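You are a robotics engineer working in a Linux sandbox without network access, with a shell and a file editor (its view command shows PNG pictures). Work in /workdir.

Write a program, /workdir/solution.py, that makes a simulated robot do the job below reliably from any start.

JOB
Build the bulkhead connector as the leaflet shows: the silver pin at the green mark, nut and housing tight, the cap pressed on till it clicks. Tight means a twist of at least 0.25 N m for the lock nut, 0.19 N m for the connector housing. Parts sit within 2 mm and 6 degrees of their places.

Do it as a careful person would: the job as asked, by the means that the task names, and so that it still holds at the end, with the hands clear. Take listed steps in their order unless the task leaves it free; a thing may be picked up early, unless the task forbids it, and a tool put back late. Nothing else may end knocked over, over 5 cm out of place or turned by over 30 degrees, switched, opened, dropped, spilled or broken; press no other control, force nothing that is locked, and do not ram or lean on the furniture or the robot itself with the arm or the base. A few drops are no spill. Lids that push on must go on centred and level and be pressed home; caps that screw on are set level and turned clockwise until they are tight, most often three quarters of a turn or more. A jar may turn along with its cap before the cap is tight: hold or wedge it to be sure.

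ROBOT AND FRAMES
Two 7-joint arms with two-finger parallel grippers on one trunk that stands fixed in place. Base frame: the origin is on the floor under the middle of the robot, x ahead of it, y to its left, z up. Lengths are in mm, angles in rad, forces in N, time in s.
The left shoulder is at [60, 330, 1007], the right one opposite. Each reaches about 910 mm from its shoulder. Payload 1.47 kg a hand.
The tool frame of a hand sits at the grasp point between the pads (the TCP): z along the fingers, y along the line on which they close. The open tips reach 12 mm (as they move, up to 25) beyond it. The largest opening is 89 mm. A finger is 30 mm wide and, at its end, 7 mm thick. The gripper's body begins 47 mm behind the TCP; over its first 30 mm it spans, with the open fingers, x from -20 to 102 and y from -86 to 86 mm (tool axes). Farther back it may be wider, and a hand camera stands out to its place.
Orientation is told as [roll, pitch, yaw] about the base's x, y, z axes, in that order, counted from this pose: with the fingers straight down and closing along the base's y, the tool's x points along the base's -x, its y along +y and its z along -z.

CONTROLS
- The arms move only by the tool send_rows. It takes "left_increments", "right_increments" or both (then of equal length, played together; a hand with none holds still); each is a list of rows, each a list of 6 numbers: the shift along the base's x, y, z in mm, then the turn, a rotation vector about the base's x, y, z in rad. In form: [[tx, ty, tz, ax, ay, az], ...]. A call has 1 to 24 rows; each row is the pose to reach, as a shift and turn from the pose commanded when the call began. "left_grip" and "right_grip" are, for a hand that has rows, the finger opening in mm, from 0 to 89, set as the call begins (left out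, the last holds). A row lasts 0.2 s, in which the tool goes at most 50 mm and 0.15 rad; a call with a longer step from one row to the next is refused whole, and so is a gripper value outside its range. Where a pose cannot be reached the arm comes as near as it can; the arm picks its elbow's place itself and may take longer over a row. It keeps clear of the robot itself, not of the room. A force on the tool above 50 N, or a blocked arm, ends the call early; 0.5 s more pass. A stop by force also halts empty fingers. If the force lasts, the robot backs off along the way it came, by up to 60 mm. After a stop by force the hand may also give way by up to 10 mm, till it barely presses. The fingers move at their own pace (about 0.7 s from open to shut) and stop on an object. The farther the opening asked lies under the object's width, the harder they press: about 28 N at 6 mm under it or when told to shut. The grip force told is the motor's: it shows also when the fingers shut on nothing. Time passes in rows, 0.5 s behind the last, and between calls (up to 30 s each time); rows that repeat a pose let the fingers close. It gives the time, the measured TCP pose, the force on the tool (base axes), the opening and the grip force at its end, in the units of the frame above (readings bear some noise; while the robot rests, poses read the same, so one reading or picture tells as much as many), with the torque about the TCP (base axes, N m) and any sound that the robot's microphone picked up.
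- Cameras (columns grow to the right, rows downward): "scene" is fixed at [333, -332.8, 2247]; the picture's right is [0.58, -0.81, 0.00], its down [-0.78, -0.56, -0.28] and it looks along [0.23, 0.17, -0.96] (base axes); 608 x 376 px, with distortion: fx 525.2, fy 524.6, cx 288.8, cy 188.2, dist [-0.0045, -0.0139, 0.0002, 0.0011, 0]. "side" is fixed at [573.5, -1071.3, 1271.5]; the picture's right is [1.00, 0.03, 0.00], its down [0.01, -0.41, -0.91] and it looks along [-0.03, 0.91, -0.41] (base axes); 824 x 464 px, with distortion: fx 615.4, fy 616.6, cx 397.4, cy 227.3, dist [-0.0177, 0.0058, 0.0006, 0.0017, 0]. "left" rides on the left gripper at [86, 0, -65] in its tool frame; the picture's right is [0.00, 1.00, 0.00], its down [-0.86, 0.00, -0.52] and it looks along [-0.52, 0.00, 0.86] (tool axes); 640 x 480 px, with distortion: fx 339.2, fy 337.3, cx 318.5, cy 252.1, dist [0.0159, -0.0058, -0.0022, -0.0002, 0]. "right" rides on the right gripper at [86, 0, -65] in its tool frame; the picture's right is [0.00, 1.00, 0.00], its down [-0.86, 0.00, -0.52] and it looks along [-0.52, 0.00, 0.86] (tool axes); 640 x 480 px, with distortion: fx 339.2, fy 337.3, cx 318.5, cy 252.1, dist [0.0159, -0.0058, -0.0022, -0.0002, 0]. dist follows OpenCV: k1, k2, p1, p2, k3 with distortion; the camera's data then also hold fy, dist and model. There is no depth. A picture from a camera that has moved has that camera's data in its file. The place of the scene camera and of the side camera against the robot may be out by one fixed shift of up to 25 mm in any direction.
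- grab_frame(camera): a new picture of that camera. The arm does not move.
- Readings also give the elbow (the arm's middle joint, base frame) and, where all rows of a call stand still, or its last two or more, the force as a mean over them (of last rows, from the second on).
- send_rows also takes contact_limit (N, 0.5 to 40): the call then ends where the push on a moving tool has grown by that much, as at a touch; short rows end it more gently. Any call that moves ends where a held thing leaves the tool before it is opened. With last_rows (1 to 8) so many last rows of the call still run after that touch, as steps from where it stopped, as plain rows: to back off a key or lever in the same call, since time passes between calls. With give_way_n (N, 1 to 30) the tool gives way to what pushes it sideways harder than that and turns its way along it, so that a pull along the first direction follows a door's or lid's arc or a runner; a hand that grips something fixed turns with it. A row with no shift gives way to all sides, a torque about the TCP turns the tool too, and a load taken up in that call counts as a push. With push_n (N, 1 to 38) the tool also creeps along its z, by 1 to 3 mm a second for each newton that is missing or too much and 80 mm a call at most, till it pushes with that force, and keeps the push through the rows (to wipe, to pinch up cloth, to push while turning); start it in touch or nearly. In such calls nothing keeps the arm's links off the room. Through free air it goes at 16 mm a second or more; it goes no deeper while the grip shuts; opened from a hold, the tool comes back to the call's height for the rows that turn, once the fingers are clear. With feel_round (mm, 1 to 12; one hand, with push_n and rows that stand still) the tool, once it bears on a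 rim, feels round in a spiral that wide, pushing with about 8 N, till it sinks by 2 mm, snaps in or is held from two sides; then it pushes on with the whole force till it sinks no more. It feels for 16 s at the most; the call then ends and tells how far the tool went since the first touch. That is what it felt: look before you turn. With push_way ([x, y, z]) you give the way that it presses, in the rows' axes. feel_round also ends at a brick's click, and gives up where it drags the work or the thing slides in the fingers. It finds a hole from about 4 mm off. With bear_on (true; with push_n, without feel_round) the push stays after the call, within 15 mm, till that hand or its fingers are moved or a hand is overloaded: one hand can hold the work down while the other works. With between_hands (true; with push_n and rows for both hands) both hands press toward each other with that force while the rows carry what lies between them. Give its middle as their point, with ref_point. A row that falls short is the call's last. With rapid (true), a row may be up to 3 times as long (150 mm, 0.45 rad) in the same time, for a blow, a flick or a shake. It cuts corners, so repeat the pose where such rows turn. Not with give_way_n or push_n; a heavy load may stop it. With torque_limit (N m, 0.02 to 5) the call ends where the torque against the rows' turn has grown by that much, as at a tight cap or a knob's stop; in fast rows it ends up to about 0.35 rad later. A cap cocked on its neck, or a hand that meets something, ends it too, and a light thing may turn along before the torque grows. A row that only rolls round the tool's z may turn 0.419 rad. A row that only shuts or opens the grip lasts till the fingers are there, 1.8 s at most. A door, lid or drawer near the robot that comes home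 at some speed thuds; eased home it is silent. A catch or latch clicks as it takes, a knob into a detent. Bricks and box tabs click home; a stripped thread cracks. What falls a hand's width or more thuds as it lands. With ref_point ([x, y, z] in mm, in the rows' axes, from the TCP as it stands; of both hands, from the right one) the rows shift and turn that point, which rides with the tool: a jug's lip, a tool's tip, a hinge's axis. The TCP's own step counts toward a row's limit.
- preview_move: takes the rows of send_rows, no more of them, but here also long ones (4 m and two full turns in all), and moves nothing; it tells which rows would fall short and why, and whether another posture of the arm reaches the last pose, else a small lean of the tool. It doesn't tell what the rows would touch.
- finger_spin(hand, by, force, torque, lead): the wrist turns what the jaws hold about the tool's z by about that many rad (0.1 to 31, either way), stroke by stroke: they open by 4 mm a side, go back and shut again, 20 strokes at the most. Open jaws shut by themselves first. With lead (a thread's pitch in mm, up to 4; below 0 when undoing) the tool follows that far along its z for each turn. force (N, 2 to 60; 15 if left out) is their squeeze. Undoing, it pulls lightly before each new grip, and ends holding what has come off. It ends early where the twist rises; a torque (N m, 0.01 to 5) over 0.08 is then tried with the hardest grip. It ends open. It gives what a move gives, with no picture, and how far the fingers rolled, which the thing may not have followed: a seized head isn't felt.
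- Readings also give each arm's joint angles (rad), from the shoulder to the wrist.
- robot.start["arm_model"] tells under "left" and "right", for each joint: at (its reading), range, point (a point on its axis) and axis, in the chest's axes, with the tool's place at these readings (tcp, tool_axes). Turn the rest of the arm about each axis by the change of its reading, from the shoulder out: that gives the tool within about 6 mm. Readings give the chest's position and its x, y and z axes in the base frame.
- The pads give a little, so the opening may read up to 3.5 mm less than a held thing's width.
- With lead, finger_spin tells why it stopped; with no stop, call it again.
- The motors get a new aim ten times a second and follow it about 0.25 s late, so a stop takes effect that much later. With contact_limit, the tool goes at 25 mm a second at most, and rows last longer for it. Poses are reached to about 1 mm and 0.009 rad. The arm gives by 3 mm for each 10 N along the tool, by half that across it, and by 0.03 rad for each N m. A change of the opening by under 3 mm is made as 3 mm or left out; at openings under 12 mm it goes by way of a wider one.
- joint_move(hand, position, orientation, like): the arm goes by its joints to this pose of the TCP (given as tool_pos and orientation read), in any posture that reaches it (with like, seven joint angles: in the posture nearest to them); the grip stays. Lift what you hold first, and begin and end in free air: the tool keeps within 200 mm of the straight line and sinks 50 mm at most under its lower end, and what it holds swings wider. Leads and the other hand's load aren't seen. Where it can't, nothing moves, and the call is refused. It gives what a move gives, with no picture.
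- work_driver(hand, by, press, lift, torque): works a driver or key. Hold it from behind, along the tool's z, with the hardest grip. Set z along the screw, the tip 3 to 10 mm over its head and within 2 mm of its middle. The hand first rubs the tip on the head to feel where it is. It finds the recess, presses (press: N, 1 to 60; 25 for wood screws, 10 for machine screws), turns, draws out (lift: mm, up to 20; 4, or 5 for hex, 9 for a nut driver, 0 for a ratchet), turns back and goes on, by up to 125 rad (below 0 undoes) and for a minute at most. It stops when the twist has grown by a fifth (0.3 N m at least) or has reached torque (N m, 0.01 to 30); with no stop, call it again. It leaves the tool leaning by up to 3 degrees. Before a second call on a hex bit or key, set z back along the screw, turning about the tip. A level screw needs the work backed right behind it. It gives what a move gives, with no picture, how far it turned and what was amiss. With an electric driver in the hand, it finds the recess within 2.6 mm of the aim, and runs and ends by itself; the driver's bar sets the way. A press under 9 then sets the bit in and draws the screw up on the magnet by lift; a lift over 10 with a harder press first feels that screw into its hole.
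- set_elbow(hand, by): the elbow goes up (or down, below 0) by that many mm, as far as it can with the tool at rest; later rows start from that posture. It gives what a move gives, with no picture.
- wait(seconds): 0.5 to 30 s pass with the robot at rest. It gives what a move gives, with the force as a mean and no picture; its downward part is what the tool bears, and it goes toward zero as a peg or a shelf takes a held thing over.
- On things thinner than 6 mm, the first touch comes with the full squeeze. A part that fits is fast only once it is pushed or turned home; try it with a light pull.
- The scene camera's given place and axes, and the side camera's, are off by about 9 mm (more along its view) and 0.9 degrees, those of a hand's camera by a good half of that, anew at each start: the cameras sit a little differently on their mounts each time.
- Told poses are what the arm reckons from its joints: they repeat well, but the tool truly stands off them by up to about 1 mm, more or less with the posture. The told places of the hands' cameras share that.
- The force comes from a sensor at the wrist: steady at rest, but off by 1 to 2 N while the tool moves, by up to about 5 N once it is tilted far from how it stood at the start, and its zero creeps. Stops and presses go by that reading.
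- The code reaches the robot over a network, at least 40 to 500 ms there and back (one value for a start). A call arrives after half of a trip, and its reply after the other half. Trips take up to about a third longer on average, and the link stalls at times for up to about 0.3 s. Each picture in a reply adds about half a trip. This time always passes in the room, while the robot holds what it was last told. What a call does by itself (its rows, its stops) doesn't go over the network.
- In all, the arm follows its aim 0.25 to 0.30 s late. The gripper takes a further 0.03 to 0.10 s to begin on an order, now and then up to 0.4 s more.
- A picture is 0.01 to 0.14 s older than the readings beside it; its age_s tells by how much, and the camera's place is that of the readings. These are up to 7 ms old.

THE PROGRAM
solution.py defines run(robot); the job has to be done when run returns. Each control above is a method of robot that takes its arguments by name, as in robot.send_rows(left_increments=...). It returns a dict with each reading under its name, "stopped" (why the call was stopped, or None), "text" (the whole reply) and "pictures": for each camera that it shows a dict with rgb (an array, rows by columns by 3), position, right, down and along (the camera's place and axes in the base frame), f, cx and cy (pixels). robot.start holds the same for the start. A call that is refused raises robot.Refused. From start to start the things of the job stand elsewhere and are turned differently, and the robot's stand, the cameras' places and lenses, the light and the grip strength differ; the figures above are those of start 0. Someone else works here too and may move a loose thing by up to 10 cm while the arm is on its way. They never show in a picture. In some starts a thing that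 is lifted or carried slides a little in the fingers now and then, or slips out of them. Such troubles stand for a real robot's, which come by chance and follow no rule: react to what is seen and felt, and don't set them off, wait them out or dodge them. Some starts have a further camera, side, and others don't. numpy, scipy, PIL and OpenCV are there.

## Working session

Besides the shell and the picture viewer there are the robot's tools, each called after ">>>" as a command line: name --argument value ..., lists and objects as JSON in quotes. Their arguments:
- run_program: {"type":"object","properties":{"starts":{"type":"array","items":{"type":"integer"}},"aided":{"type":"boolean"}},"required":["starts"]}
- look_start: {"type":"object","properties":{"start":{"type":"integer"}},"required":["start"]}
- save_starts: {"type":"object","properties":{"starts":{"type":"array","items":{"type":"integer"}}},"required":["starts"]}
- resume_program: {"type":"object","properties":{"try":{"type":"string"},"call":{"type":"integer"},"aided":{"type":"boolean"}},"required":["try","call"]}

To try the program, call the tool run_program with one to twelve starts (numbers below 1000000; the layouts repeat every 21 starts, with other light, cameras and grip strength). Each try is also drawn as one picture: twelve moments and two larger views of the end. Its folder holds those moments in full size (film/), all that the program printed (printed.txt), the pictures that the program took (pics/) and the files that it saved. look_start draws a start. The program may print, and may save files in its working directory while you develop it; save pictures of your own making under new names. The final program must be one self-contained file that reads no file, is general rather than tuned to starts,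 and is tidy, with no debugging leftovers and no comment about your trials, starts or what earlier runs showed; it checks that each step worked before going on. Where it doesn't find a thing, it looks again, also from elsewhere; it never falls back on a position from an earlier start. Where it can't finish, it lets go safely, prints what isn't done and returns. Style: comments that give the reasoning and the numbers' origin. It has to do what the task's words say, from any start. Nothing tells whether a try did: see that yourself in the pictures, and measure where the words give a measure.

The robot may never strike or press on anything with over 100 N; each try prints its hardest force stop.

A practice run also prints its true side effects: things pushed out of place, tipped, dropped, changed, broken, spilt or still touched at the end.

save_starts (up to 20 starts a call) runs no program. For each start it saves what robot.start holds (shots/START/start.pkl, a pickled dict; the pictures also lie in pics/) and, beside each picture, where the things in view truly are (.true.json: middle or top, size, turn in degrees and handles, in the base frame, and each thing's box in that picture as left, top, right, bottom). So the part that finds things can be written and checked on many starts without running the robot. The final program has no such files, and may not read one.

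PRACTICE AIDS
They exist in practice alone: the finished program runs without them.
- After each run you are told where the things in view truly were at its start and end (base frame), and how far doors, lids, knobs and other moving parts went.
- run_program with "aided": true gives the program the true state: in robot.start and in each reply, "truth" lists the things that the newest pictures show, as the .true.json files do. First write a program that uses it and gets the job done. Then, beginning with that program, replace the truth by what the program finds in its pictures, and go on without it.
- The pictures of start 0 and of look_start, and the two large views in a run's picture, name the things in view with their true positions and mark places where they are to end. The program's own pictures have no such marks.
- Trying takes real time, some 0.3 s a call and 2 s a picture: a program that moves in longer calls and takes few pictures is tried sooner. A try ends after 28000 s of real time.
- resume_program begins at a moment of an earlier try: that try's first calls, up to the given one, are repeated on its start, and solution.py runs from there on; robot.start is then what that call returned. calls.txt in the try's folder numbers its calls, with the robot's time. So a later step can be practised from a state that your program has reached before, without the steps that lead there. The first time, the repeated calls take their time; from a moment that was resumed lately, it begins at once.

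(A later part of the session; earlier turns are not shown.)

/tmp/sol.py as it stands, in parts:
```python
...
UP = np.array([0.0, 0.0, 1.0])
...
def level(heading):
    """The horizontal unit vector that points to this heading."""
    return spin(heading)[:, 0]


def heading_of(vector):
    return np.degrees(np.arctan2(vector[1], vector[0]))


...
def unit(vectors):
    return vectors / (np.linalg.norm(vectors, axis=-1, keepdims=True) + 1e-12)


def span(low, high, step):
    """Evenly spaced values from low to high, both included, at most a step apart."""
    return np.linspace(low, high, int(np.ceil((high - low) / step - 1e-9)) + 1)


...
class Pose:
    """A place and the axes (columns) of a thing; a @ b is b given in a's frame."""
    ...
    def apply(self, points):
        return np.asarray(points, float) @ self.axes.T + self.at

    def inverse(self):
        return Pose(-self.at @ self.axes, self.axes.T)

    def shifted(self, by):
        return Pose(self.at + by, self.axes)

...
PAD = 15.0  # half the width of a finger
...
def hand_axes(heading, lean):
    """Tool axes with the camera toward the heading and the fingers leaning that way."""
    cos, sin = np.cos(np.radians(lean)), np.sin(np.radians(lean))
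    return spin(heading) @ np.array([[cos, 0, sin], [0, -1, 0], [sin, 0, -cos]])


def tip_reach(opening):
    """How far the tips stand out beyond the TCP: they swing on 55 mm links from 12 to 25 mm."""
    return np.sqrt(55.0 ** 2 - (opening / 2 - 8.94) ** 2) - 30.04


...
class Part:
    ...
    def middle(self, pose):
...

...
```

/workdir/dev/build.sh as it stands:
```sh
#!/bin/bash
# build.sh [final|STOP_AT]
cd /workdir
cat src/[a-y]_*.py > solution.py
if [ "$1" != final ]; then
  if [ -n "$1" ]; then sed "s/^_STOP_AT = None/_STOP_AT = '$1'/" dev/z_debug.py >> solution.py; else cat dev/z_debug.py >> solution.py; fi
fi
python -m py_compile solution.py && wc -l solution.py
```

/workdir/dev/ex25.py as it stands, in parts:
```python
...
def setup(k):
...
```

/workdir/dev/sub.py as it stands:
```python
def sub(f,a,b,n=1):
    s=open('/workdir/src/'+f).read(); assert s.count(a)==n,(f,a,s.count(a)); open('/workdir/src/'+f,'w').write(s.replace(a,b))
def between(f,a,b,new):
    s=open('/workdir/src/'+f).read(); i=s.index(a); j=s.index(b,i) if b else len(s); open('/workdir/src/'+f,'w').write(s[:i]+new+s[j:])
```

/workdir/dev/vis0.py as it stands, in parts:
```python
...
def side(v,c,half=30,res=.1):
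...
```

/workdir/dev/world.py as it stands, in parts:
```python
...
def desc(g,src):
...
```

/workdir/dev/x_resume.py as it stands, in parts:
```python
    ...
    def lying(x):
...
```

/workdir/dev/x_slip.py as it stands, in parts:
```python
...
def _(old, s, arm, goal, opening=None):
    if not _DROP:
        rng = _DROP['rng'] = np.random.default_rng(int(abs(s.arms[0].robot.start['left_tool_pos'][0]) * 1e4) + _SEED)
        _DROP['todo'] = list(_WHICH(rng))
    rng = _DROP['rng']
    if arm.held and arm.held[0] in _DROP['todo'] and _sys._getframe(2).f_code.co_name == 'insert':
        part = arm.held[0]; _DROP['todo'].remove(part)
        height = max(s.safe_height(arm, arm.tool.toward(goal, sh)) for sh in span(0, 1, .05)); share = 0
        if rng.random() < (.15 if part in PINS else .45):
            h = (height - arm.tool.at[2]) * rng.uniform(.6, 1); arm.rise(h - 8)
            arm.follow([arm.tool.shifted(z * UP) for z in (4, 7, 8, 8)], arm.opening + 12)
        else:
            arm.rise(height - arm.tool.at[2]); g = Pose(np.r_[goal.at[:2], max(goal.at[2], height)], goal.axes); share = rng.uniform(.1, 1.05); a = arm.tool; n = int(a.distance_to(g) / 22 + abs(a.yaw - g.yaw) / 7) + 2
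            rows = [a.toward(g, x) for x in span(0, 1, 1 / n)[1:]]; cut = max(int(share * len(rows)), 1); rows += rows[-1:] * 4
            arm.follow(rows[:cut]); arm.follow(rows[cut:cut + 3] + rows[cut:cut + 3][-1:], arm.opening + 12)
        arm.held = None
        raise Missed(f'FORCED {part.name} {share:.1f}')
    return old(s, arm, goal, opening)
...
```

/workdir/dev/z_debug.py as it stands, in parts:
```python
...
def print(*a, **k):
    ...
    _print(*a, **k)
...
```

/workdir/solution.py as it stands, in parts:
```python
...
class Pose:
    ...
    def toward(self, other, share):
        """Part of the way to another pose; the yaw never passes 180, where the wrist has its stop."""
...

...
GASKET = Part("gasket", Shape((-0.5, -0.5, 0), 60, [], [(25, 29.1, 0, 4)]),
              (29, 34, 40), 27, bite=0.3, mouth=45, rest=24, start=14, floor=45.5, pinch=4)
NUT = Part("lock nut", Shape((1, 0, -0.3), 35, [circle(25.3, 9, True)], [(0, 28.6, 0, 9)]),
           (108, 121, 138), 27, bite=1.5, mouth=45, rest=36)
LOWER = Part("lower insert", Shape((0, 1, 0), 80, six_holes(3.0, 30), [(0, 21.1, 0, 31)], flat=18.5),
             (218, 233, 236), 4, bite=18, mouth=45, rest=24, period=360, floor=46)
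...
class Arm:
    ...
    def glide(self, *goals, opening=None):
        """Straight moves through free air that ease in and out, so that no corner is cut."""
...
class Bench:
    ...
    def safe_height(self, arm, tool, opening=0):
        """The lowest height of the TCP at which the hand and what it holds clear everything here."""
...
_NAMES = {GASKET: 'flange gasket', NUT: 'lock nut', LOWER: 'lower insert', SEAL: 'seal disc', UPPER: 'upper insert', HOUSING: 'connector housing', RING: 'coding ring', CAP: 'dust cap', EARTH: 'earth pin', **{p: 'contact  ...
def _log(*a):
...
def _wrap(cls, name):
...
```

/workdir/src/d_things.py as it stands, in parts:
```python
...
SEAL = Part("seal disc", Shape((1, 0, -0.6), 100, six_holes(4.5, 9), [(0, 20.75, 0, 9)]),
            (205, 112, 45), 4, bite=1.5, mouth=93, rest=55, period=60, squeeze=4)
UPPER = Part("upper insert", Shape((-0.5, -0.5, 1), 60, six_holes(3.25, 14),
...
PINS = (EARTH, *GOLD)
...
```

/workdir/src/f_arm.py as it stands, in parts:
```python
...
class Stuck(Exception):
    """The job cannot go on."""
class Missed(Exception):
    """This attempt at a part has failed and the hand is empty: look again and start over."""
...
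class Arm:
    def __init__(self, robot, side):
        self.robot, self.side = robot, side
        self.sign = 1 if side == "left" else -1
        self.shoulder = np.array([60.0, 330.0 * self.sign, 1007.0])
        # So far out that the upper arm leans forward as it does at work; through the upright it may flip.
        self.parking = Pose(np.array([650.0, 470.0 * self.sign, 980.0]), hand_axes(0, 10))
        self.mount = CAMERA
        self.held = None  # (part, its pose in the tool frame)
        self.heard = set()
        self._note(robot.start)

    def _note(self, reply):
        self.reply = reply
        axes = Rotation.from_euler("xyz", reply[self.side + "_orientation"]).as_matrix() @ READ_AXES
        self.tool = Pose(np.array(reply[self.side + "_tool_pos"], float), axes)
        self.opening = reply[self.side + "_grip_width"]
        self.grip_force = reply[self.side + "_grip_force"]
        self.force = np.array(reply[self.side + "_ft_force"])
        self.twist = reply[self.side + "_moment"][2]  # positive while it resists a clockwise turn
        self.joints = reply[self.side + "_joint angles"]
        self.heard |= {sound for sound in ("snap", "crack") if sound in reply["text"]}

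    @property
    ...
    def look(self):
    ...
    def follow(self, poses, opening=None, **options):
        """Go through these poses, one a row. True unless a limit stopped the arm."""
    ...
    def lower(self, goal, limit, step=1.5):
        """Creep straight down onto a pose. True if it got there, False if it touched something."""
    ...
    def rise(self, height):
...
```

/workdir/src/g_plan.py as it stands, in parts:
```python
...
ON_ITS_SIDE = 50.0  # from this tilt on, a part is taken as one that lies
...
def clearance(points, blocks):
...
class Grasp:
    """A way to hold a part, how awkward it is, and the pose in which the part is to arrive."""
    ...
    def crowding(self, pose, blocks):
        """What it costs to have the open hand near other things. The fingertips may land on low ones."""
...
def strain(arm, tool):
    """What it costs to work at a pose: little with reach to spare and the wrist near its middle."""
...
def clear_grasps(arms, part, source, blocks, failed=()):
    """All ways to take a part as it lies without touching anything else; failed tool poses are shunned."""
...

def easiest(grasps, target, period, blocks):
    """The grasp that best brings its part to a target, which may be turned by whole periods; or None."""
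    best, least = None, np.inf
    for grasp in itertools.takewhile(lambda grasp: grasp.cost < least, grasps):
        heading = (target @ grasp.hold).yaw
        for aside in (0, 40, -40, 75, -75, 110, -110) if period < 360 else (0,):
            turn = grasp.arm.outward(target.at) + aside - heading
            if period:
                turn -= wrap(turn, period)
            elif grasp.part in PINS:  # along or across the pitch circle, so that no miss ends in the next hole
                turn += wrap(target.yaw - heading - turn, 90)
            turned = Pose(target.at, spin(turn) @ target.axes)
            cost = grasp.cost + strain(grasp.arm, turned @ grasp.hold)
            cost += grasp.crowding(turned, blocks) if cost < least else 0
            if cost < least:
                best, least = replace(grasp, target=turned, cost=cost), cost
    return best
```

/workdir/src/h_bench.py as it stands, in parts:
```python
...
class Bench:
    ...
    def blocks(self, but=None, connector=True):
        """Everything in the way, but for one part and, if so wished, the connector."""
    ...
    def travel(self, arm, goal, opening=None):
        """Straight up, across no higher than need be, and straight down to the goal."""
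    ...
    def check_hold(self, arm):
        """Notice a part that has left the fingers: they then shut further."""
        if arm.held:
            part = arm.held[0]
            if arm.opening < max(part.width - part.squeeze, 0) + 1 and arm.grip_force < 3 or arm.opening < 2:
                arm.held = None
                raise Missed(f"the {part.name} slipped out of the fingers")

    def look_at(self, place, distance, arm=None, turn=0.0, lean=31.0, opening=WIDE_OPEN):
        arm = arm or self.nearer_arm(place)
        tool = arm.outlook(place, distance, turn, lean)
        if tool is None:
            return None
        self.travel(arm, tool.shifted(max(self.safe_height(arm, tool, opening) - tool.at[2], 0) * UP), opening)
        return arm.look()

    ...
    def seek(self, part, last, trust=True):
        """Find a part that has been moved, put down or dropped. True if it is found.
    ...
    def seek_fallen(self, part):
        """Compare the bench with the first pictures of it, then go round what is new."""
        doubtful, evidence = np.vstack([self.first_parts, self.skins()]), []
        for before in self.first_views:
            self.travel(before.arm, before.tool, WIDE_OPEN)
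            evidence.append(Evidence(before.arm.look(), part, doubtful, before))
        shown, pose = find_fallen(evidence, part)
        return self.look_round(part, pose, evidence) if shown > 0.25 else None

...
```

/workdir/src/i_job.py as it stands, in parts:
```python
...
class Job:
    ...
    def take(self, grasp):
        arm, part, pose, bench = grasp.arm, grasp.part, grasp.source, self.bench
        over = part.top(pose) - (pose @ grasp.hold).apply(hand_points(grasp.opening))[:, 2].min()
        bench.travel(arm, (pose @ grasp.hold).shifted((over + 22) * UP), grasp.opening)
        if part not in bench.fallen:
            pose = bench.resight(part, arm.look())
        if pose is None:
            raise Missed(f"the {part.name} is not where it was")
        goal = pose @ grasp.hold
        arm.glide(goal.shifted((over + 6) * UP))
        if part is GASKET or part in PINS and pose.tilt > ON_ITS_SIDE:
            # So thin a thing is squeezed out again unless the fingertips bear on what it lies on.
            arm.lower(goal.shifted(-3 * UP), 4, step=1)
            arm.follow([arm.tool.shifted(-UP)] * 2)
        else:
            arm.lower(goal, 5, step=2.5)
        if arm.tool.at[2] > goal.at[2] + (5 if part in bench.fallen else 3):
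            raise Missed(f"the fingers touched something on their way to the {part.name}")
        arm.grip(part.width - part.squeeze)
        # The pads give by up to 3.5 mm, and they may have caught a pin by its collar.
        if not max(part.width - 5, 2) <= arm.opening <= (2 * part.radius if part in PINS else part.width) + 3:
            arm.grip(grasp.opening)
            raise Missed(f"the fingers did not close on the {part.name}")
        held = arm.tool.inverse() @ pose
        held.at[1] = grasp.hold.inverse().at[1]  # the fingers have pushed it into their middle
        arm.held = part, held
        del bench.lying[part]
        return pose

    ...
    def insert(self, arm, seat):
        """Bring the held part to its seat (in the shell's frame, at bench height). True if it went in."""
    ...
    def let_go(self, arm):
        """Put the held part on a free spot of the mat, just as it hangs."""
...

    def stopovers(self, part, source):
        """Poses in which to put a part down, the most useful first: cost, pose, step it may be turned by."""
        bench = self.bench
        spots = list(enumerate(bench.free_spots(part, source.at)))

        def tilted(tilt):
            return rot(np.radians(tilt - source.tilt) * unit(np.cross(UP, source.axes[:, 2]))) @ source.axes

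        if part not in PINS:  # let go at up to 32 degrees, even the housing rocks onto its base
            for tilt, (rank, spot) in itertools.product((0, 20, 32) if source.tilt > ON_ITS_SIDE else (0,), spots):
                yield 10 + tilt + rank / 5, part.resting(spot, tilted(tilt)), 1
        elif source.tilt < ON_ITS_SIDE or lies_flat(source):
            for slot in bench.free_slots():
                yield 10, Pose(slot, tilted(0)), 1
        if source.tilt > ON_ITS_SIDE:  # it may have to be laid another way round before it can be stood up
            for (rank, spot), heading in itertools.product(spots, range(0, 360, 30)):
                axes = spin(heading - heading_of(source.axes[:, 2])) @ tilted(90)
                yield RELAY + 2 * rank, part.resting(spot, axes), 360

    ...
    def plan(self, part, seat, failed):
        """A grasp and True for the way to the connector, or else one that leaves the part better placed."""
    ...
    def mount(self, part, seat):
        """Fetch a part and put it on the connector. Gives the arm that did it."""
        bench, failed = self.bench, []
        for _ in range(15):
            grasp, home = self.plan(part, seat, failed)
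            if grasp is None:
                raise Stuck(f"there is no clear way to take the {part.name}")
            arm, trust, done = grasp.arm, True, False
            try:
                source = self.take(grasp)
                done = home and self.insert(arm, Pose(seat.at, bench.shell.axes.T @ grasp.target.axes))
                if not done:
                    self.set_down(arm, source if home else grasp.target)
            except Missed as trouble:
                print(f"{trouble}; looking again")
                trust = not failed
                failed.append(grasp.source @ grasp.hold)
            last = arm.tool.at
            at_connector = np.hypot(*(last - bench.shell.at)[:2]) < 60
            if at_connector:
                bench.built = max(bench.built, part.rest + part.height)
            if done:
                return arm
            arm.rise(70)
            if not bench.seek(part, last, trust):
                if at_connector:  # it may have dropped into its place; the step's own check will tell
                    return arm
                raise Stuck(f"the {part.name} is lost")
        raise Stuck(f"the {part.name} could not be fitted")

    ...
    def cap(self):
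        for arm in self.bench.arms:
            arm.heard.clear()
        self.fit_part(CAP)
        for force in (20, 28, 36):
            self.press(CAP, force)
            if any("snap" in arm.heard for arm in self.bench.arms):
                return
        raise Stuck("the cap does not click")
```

```bash
cd /workdir; python - <<'EOF'
import sys; sys.path.insert(0,'dev')
from sub import *
sub('d_things.py','period=60, squeeze=4)','period=60, squeeze=5.5)')
sub('f_arm.py','''        self.heard |= {sound for sound in ("snap", "crack") if sound in reply["text"]}
''','''        self.heard_snap |= "snap" in reply["text"]

    @property
    def gripping(self):
        """Whether something is between the fingers; quite shut, they show a force all the same."""
        return self.grip_force > 2 and self.opening > 2
''')
sub('f_arm.py','self.heard = set()','self.heard_snap = False')
sub('i_job.py','arm.heard.clear()','arm.heard_snap = False')
sub('i_job.py','any("snap" in arm.heard for','any(arm.heard_snap for')
between('h_bench.py','''        """Notice a part that has left''','''    def look_at(''','''        if arm.held and not arm.gripping:
            part, arm.held = arm.held[0], None
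            raise Missed(f"the {part.name} slipped out of the fingers")

''')
sub('h_bench.py','if shown > 0.25 else None','if shown > 0.1 else None')
sub('i_job.py','''        # The pads give by up to 3.5 mm, and they may have caught a pin by its collar.
        if not max(part.width - 5, 2) <= arm.opening <= (2 * part.radius if part in PINS else part.width) + 3:
''','''        if part is SEAL:  # rubber takes a moment to settle between the pads
            arm.follow([arm.tool] * 3)
        # The pads give by up to 3.5 mm, and they may have caught a pin by its collar.
        widest = (2 * part.radius if part in PINS else part.width) + 3
        if not (arm.gripping and part.width - 5.5 <= arm.opening <= widest):
''')
sub('g_plan.py','''def easiest(grasps''','''def drags(arms, part, source, blocks):
    """Ways to draw a part that lies in a tight spot out along its axis, the shut fingertips on its back."""
    along = unit(source.axes[:, 2] * [1, 1, 0])
    for way in (30, -30, 50, -50, 75, -75):
        path = [source.shifted(step * np.sign(way) * along) for step in span(0, abs(way), 10)]
        nose = np.array([pose.apply(part.height * (way > 0) * UP) for pose in path])
        if clearance(nose, blocks) <= 0 or nose[-1, 0] < 530 or not clear_grasps(arms, part, path[-1], blocks):
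            continue
        for arm, share, heading, lean in itertools.product(arms, (0.15, 0.5, 0.85), range(-160, 161, 20), (8, 19, 31)):
            back = source.apply(share * part.height * UP) + part.width / 2 * UP
            axes = hand_axes(heading, lean)
            tool = Pose(back - axes @ [5 - PAD, 0, tip_reach(0)], axes)
            drag = Grasp(arm, part, source, source.inverse() @ tool, -part.width / 2, abs(way) / 30, path[-1])
            for pose in path:
                drag.cost += strain(arm, pose @ drag.hold) / len(path)
                drag.cost += drag.crowding(pose, blocks) / len(path) if drag.cost < np.inf else 0
            if drag.cost < np.inf:
                yield drag


def easiest(grasps''')
sub('i_job.py','''    def stopovers(self''','''    def drag(self, part):
        """Draw a part that cannot be gripped out into the open. True if there was a way to try it."""
        bench, source = self.bench, self.bench.lying[part]
        ways = drags(bench.arms, part, source, bench.blocks(but=part)) if source.tilt > ON_ITS_SIDE else ()
        drag = min(ways, key=lambda way: way.cost, default=None)
        if drag:
            arm, start = drag.arm, source @ drag.hold
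            bench.travel(arm, start.shifted(20 * UP), 0)
            arm.lower(start.shifted(-4 * UP), 3, step=1)
            shift = drag.target.at - source.at
            arm.follow([arm.tool.shifted(share * shift) for share in span(0, 1, 0.05)], push_n=5, push_way=[0, 0, -1])
            arm.rise(70)
        return bool(drag)

    def stopovers(self''')
sub('i_job.py','''        bench, failed = self.bench, []
        for _ in range(15):
            grasp, home = self.plan(part, seat, failed)
            if grasp is None:
                raise Stuck(f"there is no clear way to take the {part.name}")
''','''        bench, failed = self.bench, []
        for _ in range(15):
            grasp, home = self.plan(part, seat, failed)
            if grasp is None:
                # One that seems to stand may in truth be propped on something, so it gets a closer look.
                worth_a_look = part not in bench.fallen or self.drag(part)
                if not (worth_a_look and bench.seek(part, bench.lying[part].at, trust=False)):
                    break
                continue
''')
EOF
sed -n '/def mount/,/def inspect/p' src/i_job.py; cat > dev/ex27.py <<'EOF'
import sys; sys.path.insert(0,'/workdir/dev')
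from ex25 import *
for k in (4,17,22,30,44,50,54,59,63,70,72,75):
    job,p,seat=setup(k); b=job.bench; t0=time.time(); ws=list(drags(b.arms,p,b.lying[p],b.blocks(but=p))); w=min(ws,key=lambda w:w.cost,default=None)
    print(k,len(ws),w and ('%.1f'%w.cost,w.target.at-w.source.at,desc(w,w.source)),'%.0fs'%(time.time()-t0))
EOF
python dev/ex27.py
```

```text
    def mount(self, part, seat):
        """Fetch a part and put it on the connector. Gives the arm that did it."""
        bench, failed = self.bench, []
        for _ in range(15):
            grasp, home = self.plan(part, seat, failed)
            if grasp is None:
                # One that seems to stand may in truth be propped on something, so it gets a closer look.
                worth_a_look = part not in bench.fallen or self.drag(part)
                if not (worth_a_look and bench.seek(part, bench.lying[part].at, trust=False)):
                    break
                continue
            arm, trust, done = grasp.arm, True, False
            try:
                source = self.take(grasp)
                done = home and self.insert(arm, Pose(seat.at, bench.shell.axes.T @ grasp.target.axes))
                if not done:
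                    self.set_down(arm, source if home else grasp.target)
            except Missed as trouble:
                print(f"{trouble}; looking again")
                trust = not failed
                failed.append(grasp.source @ grasp.hold)
            last = arm.tool.at
            at_connector = np.hypot(*(last - bench.shell.at)[:2]) < 60
            if at_connector:
                bench.built = max(bench.built, part.rest + part.height)
            if done:
                return arm
            arm.rise(70)
            if not bench.seek(part, last, trust):
                if at_connector:  # it may have dropped into its place; the step's own check will tell
                    return arm
                raise Stuck(f"the {part.name} is lost")
        raise Stuck(f"the {part.name} could not be fitted")

    def inspect(self, part, seat):
4 0 None 0s
17 0 None 0s
22 2 ('3.3', array([ 2.32, 29.91,  0.  ]), 'left h-0 lean 31 -> h-0 lean 31 gap -3 to [621. -80. 742.] spare 96 115') 1s
30 163 ('1.4', array([-27.17, -12.72,   0.  ]), 'left h0 lean 31 -> h0 lean 31 gap -3 to [ 572. -136.  742.] spare 83 95') 2s
44 33 ('1.9', array([-29.64,  -4.61,   0.  ]), 'right h80 lean 8 -> h80 lean 8 gap -3 to [ 666. -109.  742.] spare 77 106') 1s
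50 0 None 0s
54 0 None 1s
59 0 None 0s
63 0 None 0s
70 0 None 1s
72 107 ('1.0', array([ 10.57, -28.08,   0.  ]), 'right h-0 lean 19 -> h-0 lean 19 gap -3 to [ 746. -308.  743.] spare 125 116') 1s
75 146 ('1.1', array([-30.  ,  -0.28,   0.  ]), 'right h-0 lean 8 -> h-0 lean 8 gap -3 to [ 679. -154.  742.] spare 145 174') 1s
```

```bash
cd /workdir; cat > dev/ex27.py <<'EOF'
import sys; sys.path.insert(0,'/workdir/dev')
from ex25 import *
for k in (4,17,50,54,59,63,70):
    job,part,seat=setup(k); b=job.bench; source=b.lying[part]; blocks=b.blocks(but=part); along=unit(source.axes[:,2]*[1,1,0]); r=[]
    for way in (30,-30,50,-50,75,-75):
        path = [source.shifted(step * np.sign(way) * along) for step in span(0, abs(way), 10)]
        nose = np.array([pose.apply(part.height * (way > 0) * UP) for pose in path])
        r.append((way,bool(clearance(nose,blocks)>0),len(clear_grasps(b.arms,part,path[-1],blocks))))
    n=m=0
    for arm, share, heading, lean in itertools.product(b.arms, (0.15, 0.5, 0.85), range(-160, 161, 20), (8, 19, 31,40)):
        back = source.apply(share * part.height * UP) + part.width / 2 * UP; axes = hand_axes(heading, lean); tool = Pose(back - axes @ [5 - PAD, 0, tip_reach(0)], axes)
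        g=Grasp(arm, part, source, source.inverse() @ tool, -part.width / 2,0); ok=strain(arm,tool)<np.inf; n+=ok; m+=ok and g.crowding(source,blocks)<np.inf
    print(k,part.middle(source),r,n,m)
job,part,seat=setup(0); b=job.bench
for x in (700,720,740,760,780,800,820):
    print(x,[[min((l for l in (0,8,19,25,31,38,45,52) for a in b.arms if strain(a,Pose(np.array([x,y,765.]),hand_axes(h,l)))<np.inf),default=None) for h in (-90,-60,-30,0,30,60,90)] for y in (0,-100)])
EOF
python dev/ex27.py
```

```text
4 [738.41 -25.04 743.88] [(30, True, 0), (-30, False, 0), (50, True, 0), (-50, False, 0), (75, True, 2), (-75, False, 0)] 103 0
17 [693.06 137.83 743.61] [(30, False, 2), (-30, True, 0), (50, False, 1), (-50, True, 14), (75, False, 8), (-75, True, 30)] 137 43
50 [ 701.79 -106.12  743.82] [(30, False, 2), (-30, True, 0), (50, False, 0), (-50, True, 0), (75, False, 0), (-75, True, 6)] 143 9
54 [787.25  62.13 744.17] [(30, True, 0), (-30, True, 0), (50, True, 1), (-50, True, 0), (75, True, 4), (-75, True, 14)] 53 1
59 [757.61 -32.99 743.7 ] [(30, True, 0), (-30, False, 0), (50, True, 0), (-50, False, 0), (75, True, 8), (-75, False, 0)] 86 4
63 [806.03 -68.36 744.18] [(30, True, 2), (-30, True, 0), (50, True, 2), (-50, True, 0), (75, False, 22), (-75, True, 0)] 35 3
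70 [ 694.02 -130.67  744.17] [(30, True, 0), (-30, True, 0), (50, False, 4), (-50, True, 0), (75, False, 2), (-75, True, 4)] 141 21
700 [[8, 8, 8, 8, 8, 8, 8], [0, 0, 0, 0, 0, 0, 0]]
720 [[19, 8, 8, 8, 8, 8, 19], [0, 0, 0, 0, 0, 0, 0]]
740 [[25, 19, 19, 19, 19, 19, 25], [0, 0, 0, 0, 0, 0, 0]]
760 [[45, 19, 19, 19, 19, 19, 45], [None, 31, 8, 8, 8, 8, 19]]
780 [[None, 25, 19, 25, 19, 25, None], [None, 45, 19, 19, 19, 19, None]]
800 [[None, 31, 25, 25, 25, 31, None], [None, None, 25, 19, 19, 19, None]]
820 [[None, 45, 31, 38, 31, 45, None], [None, None, 31, 19, 19, 31, None]]
```

```bash
cd /workdir; cat > dev/ex27.py <<'EOF'
import sys; sys.path.insert(0,'/workdir/dev')
from ex25 import *
for k,way in ((17,-50),(50,-75),(70,-75)):
    job,part,seat=setup(k); b=job.bench; source=b.lying[part]; blocks=b.blocks(but=part); along=unit(source.axes[:,2]*[1,1,0]); r=[]
    path = [source.shifted(step * np.sign(way) * along) for step in span(0, abs(way), 10)]; print(k,source.at,along)
    for arm, share, heading, lean in itertools.product(b.arms, (0.15, 0.5, 0.85), range(-160, 161, 20), (8, 19, 31,40)):
        back = source.apply(share * part.height * UP) + part.width / 2 * UP; axes = hand_axes(heading, lean); tool = Pose(back - axes @ [5 - PAD, 0, tip_reach(0)], axes)
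        g=Grasp(arm, part, source, source.inverse() @ tool, -part.width / 2,0)
        s=''.join('s' if strain(arm,p@g.hold)==np.inf else 'c' if g.crowding(p,blocks)==np.inf else '.' for p in path)
        if s[:2]=='..': r.append(f'{arm.side[0]} {share} {heading} {lean} {s}')
    print(r[::2])
EOF
python dev/ex27.py
```

```text
17 [727.69 115.92 742.18] [-0.85  0.53  0.  ]
['l 0.5 80 8 ..ccc.', 'l 0.85 -120 19 ..cccc', 'l 0.85 -120 40 ...css', 'l 0.85 -100 31 ..cccc', 'l 0.85 -80 19 ..cccc', 'l 0.85 -60 19 ..cccc', 'l 0.85 -40 8 ..cccc', 'l 0.85 -20 8 ....cc', 'l 0.85 20 8 ....cc', 'l 0.85 40 19 ...ccc', 'l 0.85 60 19 ..cccc', 'l 0.85 100 8 .....c', 'r 0.5 -20 40 ..cccs', 'r 0.85 -20 40 .....c', 'r 0.85 0 40 ...ccc', 'r 0.85 60 19 ..ccss']
50 [ 734.47 -130.84  742.39] [-0.8  0.6  0. ]
['l 0.85 20 19 ..sssssss', 'l 0.85 20 40 ...cccsss']
70 [ 653.34 -125.77  742.74] [ 0.99 -0.12  0.  ]
['r 0.85 -100 8 ...cccccc', 'r 0.85 -80 19 ..ccccccc', 'r 0.85 -40 8 ..ccccccc', 'r 0.85 20 19 ...ccssss', 'r 0.85 40 19 ..ccccccs']
```

```bash
cd /workdir; python - <<'EOF'
import sys; sys.path.insert(0,'dev')
from sub import *
between('g_plan.py','def drags(','def easiest(','''def drags(arms, part, source, blocks):
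    """Ways to draw a part that lies in a tight spot out lengthwise, the shut fingertips on its back."""
    for way, veer in itertools.product((30, -30, 55, -55), (0, 20, -20)):
        along = np.sign(way) * level(heading_of(source.axes[:, 2]) + veer)
        path = [source.shifted(step * along) for step in span(0, abs(way), 15)]
        nose = np.array([pose.apply(part.height * (way > 0) * UP) for pose in path])
        if clearance(nose, blocks) <= 0 or not 530 < nose[-1, 0] < 850:
            continue
        # Failing a place where it can be gripped, one with more room brings it nearer to that.
        cost = abs(way) / 30 + abs(veer) / 10 + (0 if clear_grasps(arms, part, path[-1], blocks) else
                                                 60 - min(clearance(nose[-1:], blocks), 50))
        for arm, share, heading, lean in itertools.product(arms, (0.1, 0.5, 0.9), range(-160, 161, 20), (8, 19, 35)):
            axes = hand_axes(heading, lean)
            back = source.apply(share * part.height * UP) + part.width / 2 * UP
            hold = source.inverse() @ Pose(back - axes @ [5 - PAD, 0, tip_reach(0)], axes)
            drag = Grasp(arm, part, source, hold, -part.width / 2, cost, path[-1])
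            for pose in path:
                drag.cost += strain(arm, pose @ hold) / len(path)
                drag.cost += drag.crowding(pose, blocks) / len(path) if drag.cost < np.inf else 0
            if drag.cost < np.inf:
                yield drag


''')
EOF
cat > dev/ex27.py <<'EOF'
import sys; sys.path.insert(0,'/workdir/dev')
from ex25 import *
for k in (4,17,22,30,44,50,54,59,63,70,72,75):
    job,p,seat=setup(k); b=job.bench; t0=time.time(); r=[]
    for i in range(4):
        w=min(drags(b.arms,p,b.lying[p],b.blocks(but=p)),key=lambda w:w.cost,default=None)
        if not w: r.append(None); break
        r.append('%.1f %s'%(w.cost,(w.target.at-w.source.at)[:2].round())); b.lying[p]=w.target
        if clear_grasps(b.arms,p,b.lying[p],b.blocks(but=p)): r.append('ok'); break
    print(k,r,'%.0fs'%(time.time()-t0))
EOF
python dev/ex27.py
```

```text
4 [None] 1s
17 ['3.0 [29. -6.]', 'ok'] 1s
22 ['2.8 [ 2. 30.]', 'ok'] 2s
30 ['1.3 [27. 13.]', 'ok'] 3s
44 ['1.8 [-30.  -5.]', 'ok'] 2s
50 ['63.9 [-29.   9.]', '3.0 [ 24. -18.]', 'ok'] 3s
54 [None] 1s
59 [None] 1s
63 ['3.3 [-26. -14.]', 'ok'] 1s
70 ['5.0 [-54. -12.]', 'ok'] 1s
72 ['1.0 [ 11. -28.]', 'ok'] 2s
75 ['1.1 [-30.  -0.]', 'ok'] 3s
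```

```bash
cd /workdir; python - <<'EOF'
import sys; sys.path.insert(0,'dev')
from sub import *
between('i_job.py','''        bench, failed = self.bench, []
''','''            arm, trust, done''','''        bench, failed, trust = self.bench, [], True
        for _ in range(15):
            grasp, home = self.plan(part, seat, failed)
            if grasp is None:  # one that seemed to stand may in truth be propped on something
                if not ((self.drag(part) or trust) and bench.seek(part, bench.lying[part].at, trust=False)):
                    raise Stuck(f"there is no clear way to take the {part.name}")
                trust = False
                continue
''')
EOF
cat > dev/x_near.py <<'EOF'

_DROP = {}
@_wrap(Bench, 'travel')
def _(old, s, arm, goal, opening=None):
    if not _DROP:
        _DROP['rng'] = np.random.default_rng(int(abs(s.arms[0].robot.start['left_tool_pos'][0]) * 1e4) + 1); _DROP['todo'] = list(_WHICH)
    rng = _DROP['rng']
    if arm.held and arm.held[0] in _DROP['todo'] and _sys._getframe(2).f_code.co_name == 'insert':
        part = arm.held[0]; _DROP['todo'].remove(part)
        height = max(s.safe_height(arm, arm.tool.toward(goal, sh)) for sh in span(0, 1, .05)); arm.rise(height - arm.tool.at[2])
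        g = Pose(np.r_[goal.at[:2], max(goal.at[2], height)], goal.axes); off = rng.uniform(0, 28); a = arm.tool; back = unit(a.at - g.at)
        arm.glide(g.shifted((off + 12) * back)); v = 2 + off / 4
        arm.follow([g.shifted(max(off + 12 - v * k, 0) * back) for k in (1, 2, 3)], arm.opening + 12)
        arm.held = None
        raise Missed(f'FORCED {part.name} {off:.0f}')
    return old(s, arm, goal, opening)
_WHICH = (GASKET, NUT, LOWER)
def _exp(s):
    b = s.bench; rng = np.random.default_rng(int(abs(b.arms[0].robot.start['left_tool_pos'][0]) * 1e4))
    for part, step in ((GASKET, _gasket), (NUT, Job.nut), (LOWER, Job.lower_insert)):
        n0 = _N[1]; r = 'ok'
        try: step(s)
        except Stuck as e:
            r = e
            for a in b.arms:
                if a.held: s.let_go(a)
        b.look_at(b.shell.at + 45 * UP, 170, lean=20)
        _log('X', part.name, r, 'calls', _N[1] - n0, 'view', _N[0], [(np.array(t['centre']) - b.shell.at, t['tilt'], t['yaw']) for t in _T['now'] if t['name'] == _NAMES[part]])
        if r != 'ok': break
    raise Stuck('done')
_gasket = Job.gasket; Job.gasket = _exp
EOF
dev/build.sh; cat dev/x_near.py >> solution.py
```

```text
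1860 solution.py
```

>>> run_program --starts '[132,133,134,135,136,137,138,139]' --aided true

```text
start 132: the program ran to its end; ended at 837 s after 304 calls; force stops 0; side effects: none; picture: runs/049_start132/film.png
truly, at the start (base frame, mm): flange gasket middle [715.0, 220.0, 756.0], turned -90.0 degrees; lower insert middle [605.0, 67.0, 755.0], turned -57.0 degrees; earth pin middle [735.0, -135.0, 787.0], turned -90.0 degrees; contact pin middle [735.0, -171.0, 785.0], turned -90.0 degrees; contact pin middle [695.0, -99.0, 785.0], turned -90.0 degrees; contact pin middle [695.0, -135.0, 785.0], turned -90.0 degrees; contact pin middle [695.0, -171.0, 785.0], turned -90.0 degrees; contact pin middle [735.0, -99.0, 785.0], turned -90.0 degrees; seal disc middle [857.0, 191.0, 744.0], turned -61.0 degrees; upper insert middle [598.0, 183.0, 747.0], turned -17.0 degrees; coding ring middle [644.0, -252.0, 745.0], turned 110.0 degrees; lock nut middle [783.0, 325.0, 745.0], turned 39.0 degrees; connector housing middle [870.0, 101.0, 770.0], turned 67.0 degrees; dust cap middle [738.0, -286.0, 747.0], turned -37.0 degrees; connector shell middle [715.0, 50.0, 763.0], turned -90.0 degrees
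truly, at the end (base frame, mm): flange gasket middle [715.0, 50.0, 766.0], turned -167.0 degrees; lower insert middle [716.0, 50.0, 779.0], turned -91.0 degrees; earth pin middle [735.0, -135.0, 787.0], turned -90.0 degrees; contact pin middle [735.0, -171.0, 785.0], turned -90.0 degrees; contact pin middle [695.0, -99.0, 785.0], turned -90.0 degrees; contact pin middle [695.0, -135.0, 785.0], turned -90.0 degrees; contact pin middle [695.0, -171.0, 785.0], turned -90.0 degrees; contact pin middle [735.0, -99.0, 785.0], turned -90.0 degrees; seal disc middle [857.0, 191.0, 744.0], turned -61.0 degrees; upper insert middle [598.0, 183.0, 747.0], turned -17.0 degrees; coding ring middle [644.0, -252.0, 745.0], turned 110.0 degrees; lock nut middle [715.0, 50.0, 772.0], turned -6.0 degrees; connector housing middle [870.0, 101.0, 770.0], turned 67.0 degrees; dust cap middle [738.0, -286.0, 747.0], turned -37.0 degrees
FORCED gasket 24; looking again
the gasket is not where it was; looking again
FORCED lock nut 7; looking again
FORCED lower insert 14; looking again
Stopped: done. Not done: gasket, lock nut, lower insert, pins, seal disc, upper insert, housing, coding ring, cap.

start 133: the program ran to its end; ended at 607 s after 257 calls; force stops 0; side effects: none; picture: runs/049_start133/film.png
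truly, at the start (base frame, mm): flange gasket middle [669.0, 217.0, 756.0], turned -89.0 degrees; lower insert middle [846.0, 380.0, 755.0], turned 130.0 degrees; earth pin middle [685.0, -135.0, 787.0], turned -90.0 degrees; contact pin middle [685.0, -171.0, 785.0], turned -90.0 degrees; contact pin middle [645.0, -99.0, 785.0], turned -90.0 degrees; contact pin middle [645.0, -135.0, 785.0], turned -90.0 degrees; contact pin middle [645.0, -171.0, 785.0], turned -90.0 degrees; contact pin middle [685.0, -99.0, 785.0], turned -90.0 degrees; seal disc middle [565.0, -35.0, 744.0], turned -108.0 degrees; upper insert middle [565.0, 213.0, 747.0], turned -148.0 degrees; coding ring middle [824.0, -22.0, 745.0], turned -54.0 degrees; lock nut middle [762.0, 345.0, 745.0], turned 29.0 degrees; connector housing middle [817.0, -114.0, 770.0], turned -13.0 degrees; dust cap middle [720.0, -250.0, 747.0], turned -100.0 degrees; connector shell middle [665.0, 50.0, 763.0], turned -90.0 degrees
truly, at the end (base frame, mm): flange gasket middle [665.0, 50.0, 766.0], turned -176.0 degrees; lower insert middle [636.0, 207.0, 769.0], turned -135.0 degrees; earth pin middle [685.0, -135.0, 787.0], turned -90.0 degrees; contact pin middle [685.0, -171.0, 785.0], turned -90.0 degrees; contact pin middle [645.0, -99.0, 785.0], turned -90.0 degrees; contact pin middle [645.0, -135.0, 785.0], turned -90.0 degrees; contact pin middle [645.0, -171.0, 785.0], turned -90.0 degrees; contact pin middle [685.0, -99.0, 785.0], turned -90.0 degrees; seal disc middle [565.0, -35.0, 744.0], turned -108.0 degrees; upper insert middle [565.0, 213.0, 747.0], turned -148.0 degrees; coding ring middle [824.0, -22.0, 745.0], turned -54.0 degrees; lock nut middle [665.0, 50.0, 772.0], turned -18.0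 degrees; connector housing middle [817.0, -114.0, 770.0], turned -13.0 degrees; dust cap middle [720.0, -250.0, 747.0], turned -100.0 degrees; harness clip middle [1029.0, -495.0, 752.0], turned -20.0 degrees
FORCED gasket 25; looking again
FORCED lock nut 25; looking again
Stopped: row 1 steps farther than a row can; nothing moved. Not done: gasket, lock nut, lower insert, pins, seal disc, upper insert, housing, coding ring, cap.

start 134: the program ran to its end; ended at 744 s after 311 calls; force stops 0; side effects: none; picture: runs/049_start134/film.png
truly, at the start (base frame, mm): flange gasket middle [665.0, 170.0, 756.0], turned -90.0 degrees; lower insert middle [560.0, 345.0, 755.0], turned -98.0 degrees; earth pin middle [685.0, -185.0, 787.0], turned -90.0 degrees; contact pin middle [685.0, -221.0, 785.0], turned -90.0 degrees; contact pin middle [645.0, -149.0, 785.0], turned -90.0 degrees; contact pin middle [645.0, -185.0, 785.0], turned -90.0 degrees; contact pin middle [645.0, -221.0, 785.0], turned -90.0 degrees; contact pin middle [685.0, -149.0, 785.0], turned -90.0 degrees; seal disc middle [564.0, 90.0, 744.0], turned -178.0 degrees; upper insert middle [840.0, 25.0, 747.0], turned 83.0 degrees; coding ring middle [577.0, -81.0, 745.0], turned -98.0 degrees; lock nut middle [706.0, 313.0, 745.0], turned -79.0 degrees; connector housing middle [821.0, -57.0, 770.0], turned 112.0 degrees; dust cap middle [668.0, -361.0, 747.0], turned 81.0 degrees; connector shell middle [665.0, 0.0, 763.0], turned -90.0 degrees
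truly, at the end (base frame, mm): flange gasket middle [665.0, 1.0, 766.0], turned 167.0 degrees; lower insert middle [666.0, 1.0, 779.0], turned -91.0 degrees; earth pin middle [685.0, -185.0, 787.0], turned -90.0 degrees; contact pin middle [685.0, -221.0, 785.0], turned -90.0 degrees; contact pin middle [645.0, -149.0, 785.0], turned -90.0 degrees; contact pin middle [645.0, -185.0, 785.0], turned -90.0 degrees; contact pin middle [645.0, -221.0, 785.0], turned -90.0 degrees; contact pin middle [685.0, -149.0, 785.0], turned -90.0 degrees; seal disc middle [564.0, 90.0, 744.0], turned -178.0 degrees; upper insert middle [840.0, 25.0, 747.0], turned 83.0 degrees; coding ring middle [577.0, -81.0, 745.0], turned -98.0 degrees; lock nut middle [665.0, 0.0, 772.0], turned -106.0 degrees; connector housing middle [821.0, -57.0, 770.0], turned 112.0 degrees; dust cap middle [668.0, -361.0, 747.0], turned 81.0 degrees
FORCED gasket 21; looking again
FORCED lock nut 12; looking again
FORCED lower insert 6; looking again
Stopped: done. Not done: gasket, lock nut, lower insert, pins, seal disc, upper insert, housing, coding ring, cap.

start 135: the program ran to its end; ended at 760 s after 314 calls; force stops 0; side effects: none; picture: runs/049_start135/film.png
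truly, at the start (base frame, mm): flange gasket middle [665.0, 120.0, 756.0], turned -90.0 degrees; lower insert middle [547.0, -38.0, 755.0], turned -102.0 degrees; earth pin middle [685.0, -235.0, 787.0], turned -90.0 degrees; contact pin middle [685.0, -271.0, 785.0], turned -90.0 degrees; contact pin middle [645.0, -199.0, 785.0], turned -90.0 degrees; contact pin middle [645.0, -235.0, 785.0], turned -90.0 degrees; contact pin middle [645.0, -271.0, 785.0], turned -90.0 degrees; contact pin middle [685.0, -199.0, 785.0], turned -90.0 degrees; seal disc middle [562.0, 160.0, 744.0], turned -62.0 degrees; upper insert middle [789.0, 217.0, 747.0], turned 157.0 degrees; coding ring middle [556.0, -199.0, 745.0], turned -160.0 degrees; lock nut middle [705.0, 275.0, 745.0], turned 142.0 degrees; connector housing middle [778.0, -34.0, 770.0], turned -164.0 degrees; dust cap middle [762.0, -362.0, 747.0], turned -84.0 degrees
truly, at the end (base frame, mm): flange gasket middle [665.0, -50.0, 766.0], turned 142.0 degrees; lower insert middle [666.0, -50.0, 779.0], turned -91.0 degrees; earth pin middle [685.0, -235.0, 787.0], turned -90.0 degrees; contact pin middle [685.0, -271.0, 785.0], turned -90.0 degrees; contact pin middle [645.0, -199.0, 785.0], turned -90.0 degrees; contact pin middle [645.0, -235.0, 785.0], turned -90.0 degrees; contact pin middle [645.0, -271.0, 785.0], turned -90.0 degrees; contact pin middle [685.0, -199.0, 785.0], turned -90.0 degrees; seal disc middle [562.0, 160.0, 744.0], turned -62.0 degrees; upper insert middle [789.0, 217.0, 747.0], turned 157.0 degrees; coding ring middle [556.0, -199.0, 745.0], turned -160.0 degrees; lock nut middle [665.0, -50.0, 772.0], turned -130.0 degrees; connector housing middle [778.0, -34.0, 770.0],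 turned -164.0 degrees; dust cap middle [762.0, -362.0, 747.0], turned -84.0 degrees
FORCED gasket 15; looking again
FORCED lock nut 12; looking again
FORCED lower insert 2; looking again
Stopped: done. Not done: gasket, lock nut, lower insert, pins, seal disc, upper insert, housing, coding ring, cap.

start 136: the program ran to its end; ended at 797 s after 326 calls; force stops 0; side effects: none; picture: runs/049_start136/film.png
truly, at the start (base frame, mm): flange gasket middle [665.0, 120.0, 756.0], turned -90.0 degrees; lower insert middle [772.0, 41.0, 755.0], turned 40.0 degrees; earth pin middle [685.0, -235.0, 787.0], turned -90.0 degrees; contact pin middle [685.0, -271.0, 785.0], turned -90.0 degrees; contact pin middle [645.0, -199.0, 785.0], turned -90.0 degrees; contact pin middle [645.0, -235.0, 785.0], turned -90.0 degrees; contact pin middle [645.0, -271.0, 785.0], turned -90.0 degrees; contact pin middle [685.0, -199.0, 785.0], turned -90.0 degrees; seal disc middle [799.0, 205.0, 744.0], turned 53.0 degrees; upper insert middle [563.0, 84.0, 747.0], turned -45.0 degrees; coding ring middle [568.0, -164.0, 745.0], turned -173.0 degrees; lock nut middle [645.0, 244.0, 745.0], turned -100.0 degrees; connector housing middle [806.0, -201.0, 770.0], turned 169.0 degrees; dust cap middle [717.0, -506.0, 747.0], turned -49.0 degrees
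truly, at the end (base frame, mm): flange gasket middle [665.0, -50.0, 766.0], turned -123.0 degrees; lower insert middle [667.0, -49.0, 779.0], turned -91.0 degrees; earth pin middle [685.0, -235.0, 787.0], turned -90.0 degrees; contact pin middle [685.0, -271.0, 785.0], turned -90.0 degrees; contact pin middle [645.0, -199.0, 785.0], turned -90.0 degrees; contact pin middle [645.0, -235.0, 785.0], turned -90.0 degrees; contact pin middle [645.0, -271.0, 785.0], turned -90.0 degrees; contact pin middle [685.0, -199.0, 785.0], turned -90.0 degrees; seal disc middle [799.0, 205.0, 744.0], turned 53.0 degrees; upper insert middle [563.0, 84.0, 747.0], turned -45.0 degrees; coding ring middle [568.0, -164.0, 745.0], turned -173.0 degrees; lock nut middle [665.0, -50.0, 772.0], turned -158.0 degrees; connector housing middle [806.0, -201.0, 770.0], turned 169.0 degrees; dust cap middle [717.0, -506.0, 747.0], turned -49.0 degrees
FORCED gasket 9; looking again
the gasket slipped out of the fingers; looking again
FORCED lock nut 14; looking again
FORCED lower insert 10; looking again
Stopped: done. Not done: gasket, lock nut, lower insert, pins, seal disc, upper insert, housing, coding ring, cap.

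start 137: the program ran to its end; ended at 814 s after 340 calls; force stops 0; side effects: none; picture: runs/049_start137/film.png
truly, at the start (base frame, mm): flange gasket middle [662.0, 172.0, 756.0], turned -93.0 degrees; lower insert middle [798.0, 46.0, 755.0], turned -55.0 degrees; earth pin middle [685.0, -185.0, 787.0], turned -90.0 degrees; contact pin middle [685.0, -221.0, 785.0], turned -90.0 degrees; contact pin middle [645.0, -149.0, 785.0], turned -90.0 degrees; contact pin middle [645.0, -185.0, 785.0], turned -90.0 degrees; contact pin middle [645.0, -221.0, 785.0], turned -90.0 degrees; contact pin middle [685.0, -149.0, 785.0], turned -90.0 degrees; seal disc middle [547.0, 270.0, 744.0], turned 108.0 degrees; upper insert middle [666.0, 289.0, 747.0], turned -172.0 degrees; coding ring middle [822.0, -159.0, 745.0], turned -105.0 degrees; lock nut middle [566.0, 157.0, 745.0], turned 64.0 degrees; connector housing middle [786.0, -56.0, 770.0], turned 146.0 degrees; dust cap middle [735.0, -319.0, 747.0], turned -122.0 degrees; connector shell middle [665.0, 0.0, 763.0], turned -90.0 degrees
truly, at the end (base frame, mm): flange gasket middle [665.0, 1.0, 766.0], turned -179.0 degrees; lower insert middle [663.0, -1.0, 796.0], turned -81.0 degrees; earth pin middle [685.0, -185.0, 787.0], turned -90.0 degrees; contact pin middle [685.0, -221.0, 785.0], turned -90.0 degrees; contact pin middle [645.0, -149.0, 785.0], turned -90.0 degrees; contact pin middle [645.0, -185.0, 785.0], turned -90.0 degrees; contact pin middle [645.0, -221.0, 785.0], turned -90.0 degrees; contact pin middle [685.0, -149.0, 785.0], turned -90.0 degrees; seal disc middle [547.0, 270.0, 744.0], turned 108.0 degrees; upper insert middle [666.0, 289.0, 747.0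], turned -172.0 degrees; coding ring middle [822.0, -159.0, 745.0], turned -105.0 degrees; lock nut middle [665.0, 0.0, 772.0], turned -130.0 degrees; connector housing middle [786.0, -56.0, 770.0], turned 146.0 degrees; dust cap middle [735.0, -319.0, 747.0], turned -122.0 degrees; harness clip middle [1029.0, -545.0, 752.0], turned -20.0 degrees
FORCED gasket 12; looking again
the gasket is not where it was; looking again
FORCED lock nut 12; looking again
FORCED lower insert 2; looking again
Stopped: done. Not done: gasket, lock nut, lower insert, pins, seal disc, upper insert, housing, coding ring, cap.

start 138: the program ran to its end; ended at 978 s after 361 calls; force stops 0; side effects: none; picture: runs/049_start138/film.png
truly, at the start (base frame, mm): flange gasket middle [665.0, 170.0, 756.0], turned -90.0 degrees; lower insert middle [813.0, -228.0, 755.0], turned 54.0 degrees; earth pin middle [685.0, -185.0, 787.0], turned -90.0 degrees; contact pin middle [685.0, -221.0, 785.0], turned -90.0 degrees; contact pin middle [645.0, -149.0, 785.0], turned -90.0 degrees; contact pin middle [645.0, -185.0, 785.0], turned -90.0 degrees; contact pin middle [645.0, -221.0, 785.0], turned -90.0 degrees; contact pin middle [685.0, -149.0, 785.0], turned -90.0 degrees; seal disc middle [555.0, -52.0, 744.0], turned 155.0 degrees; upper insert middle [544.0, 123.0, 747.0], turned 76.0 degrees; coding ring middle [901.0, -323.0, 745.0], turned 43.0 degrees; lock nut middle [721.0, 285.0, 745.0], turned -73.0 degrees; connector housing middle [785.0, -65.0, 770.0], turned 95.0 degrees; dust cap middle [649.0, -303.0, 747.0], turned -103.0 degrees; connector shell middle [665.0, 0.0, 763.0], turned -90.0 degrees
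truly, at the end (base frame, mm): flange gasket middle [665.0, 0.0, 766.0], turned -88.0 degrees; lower insert middle [666.0, 1.0, 779.0], turned -90.0 degrees; earth pin middle [685.0, -185.0, 787.0], turned -90.0 degrees; contact pin middle [685.0, -221.0, 785.0], turned -90.0 degrees; contact pin middle [645.0, -149.0, 785.0], turned -90.0 degrees; contact pin middle [645.0, -185.0, 785.0], turned -90.0 degrees; contact pin middle [645.0, -221.0, 785.0], turned -90.0 degrees; contact pin middle [685.0, -149.0, 785.0], turned -90.0 degrees; seal disc middle [555.0, -52.0, 744.0], turned 155.0 degrees; upper insert middle [544.0, 123.0, 747.0], turned 76.0 degrees; coding ring middle [901.0, -323.0, 745.0], turned 43.0 degrees; lock nut middle [665.0, 0.0, 772.0], turned -41.0 degrees; connector housing middle [785.0, -65.0, 770.0], turned 95.0 degrees; dust cap middle [649.0, -303.0, 747.0], turned -103.0 degrees
FORCED gasket 23; looking again
the gasket slipped out of the fingers; looking again
the gasket slipped out of the fingers; looking again
FORCED lock nut 7; looking again
FORCED lower insert 2; looking again
Stopped: done. Not done: gasket, lock nut, lower insert, pins, seal disc, upper insert, housing, coding ring, cap.

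start 139: the program ran to its end; ended at 1669 s after 592 calls; force stops 0; side effects: none; picture: runs/049_start139/film.png
truly, at the start (base frame, mm): flange gasket middle [665.0, 120.0, 756.0], turned -90.0 degrees; lower insert middle [574.0, -208.0, 755.0], turned -1.0 degrees; earth pin middle [685.0, -235.0, 787.0], turned -90.0 degrees; contact pin middle [685.0, -271.0, 785.0], turned -90.0 degrees; contact pin middle [645.0, -199.0, 785.0], turned -90.0 degrees; contact pin middle [645.0, -235.0, 785.0], turned -90.0 degrees; contact pin middle [645.0, -271.0, 785.0], turned -90.0 degrees; contact pin middle [685.0, -199.0, 785.0], turned -90.0 degrees; seal disc middle [559.0, 171.0, 744.0], turned -79.0 degrees; upper insert middle [749.0, 37.0, 747.0], turned -140.0 degrees; coding ring middle [568.0, -322.0, 745.0], turned 90.0 degrees; lock nut middle [559.0, 50.0, 745.0], turned 175.0 degrees; connector housing middle [792.0, -122.0, 770.0], turned -119.0 degrees; dust cap middle [702.0, -409.0, 747.0], turned -138.0 degrees; connector shell middle [665.0, -50.0, 763.0], turned -90.0 degrees
truly, at the end (base frame, mm): flange gasket middle [665.0, -50.0, 766.0], turned 175.0 degrees; lower insert middle [666.0, -49.0, 779.0], turned -92.0 degrees; earth pin middle [685.0, -235.0, 787.0], turned -90.0 degrees; contact pin middle [685.0, -271.0, 785.0], turned -90.0 degrees; contact pin middle [645.0, -199.0, 785.0], turned -90.0 degrees; contact pin middle [645.0, -235.0, 785.0], turned -90.0 degrees; contact pin middle [645.0, -271.0, 785.0], turned -90.0 degrees; contact pin middle [685.0, -199.0, 785.0], turned -90.0 degrees; seal disc middle [559.0, 171.0, 744.0], turned -79.0 degrees; upper insert middle [749.0, 37.0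, 747.0], turned -140.0 degrees; coding ring middle [568.0, -322.0, 745.0], turned 90.0 degrees; lock nut middle [665.0, -50.0, 772.0], turned -108.0 degrees; connector housing middle [792.0, -122.0, 770.0], turned -119.0 degrees; dust cap middle [702.0, -409.0, 747.0], turned -138.0 degrees
FORCED gasket 24; looking again
the gasket slipped out of the fingers; looking again
FORCED lock nut 11; looking again
FORCED lower insert 25; looking again
Stopped: done. Not done: gasket, lock nut, lower insert, pins, seal disc, upper insert, housing, coding ring, cap.
```

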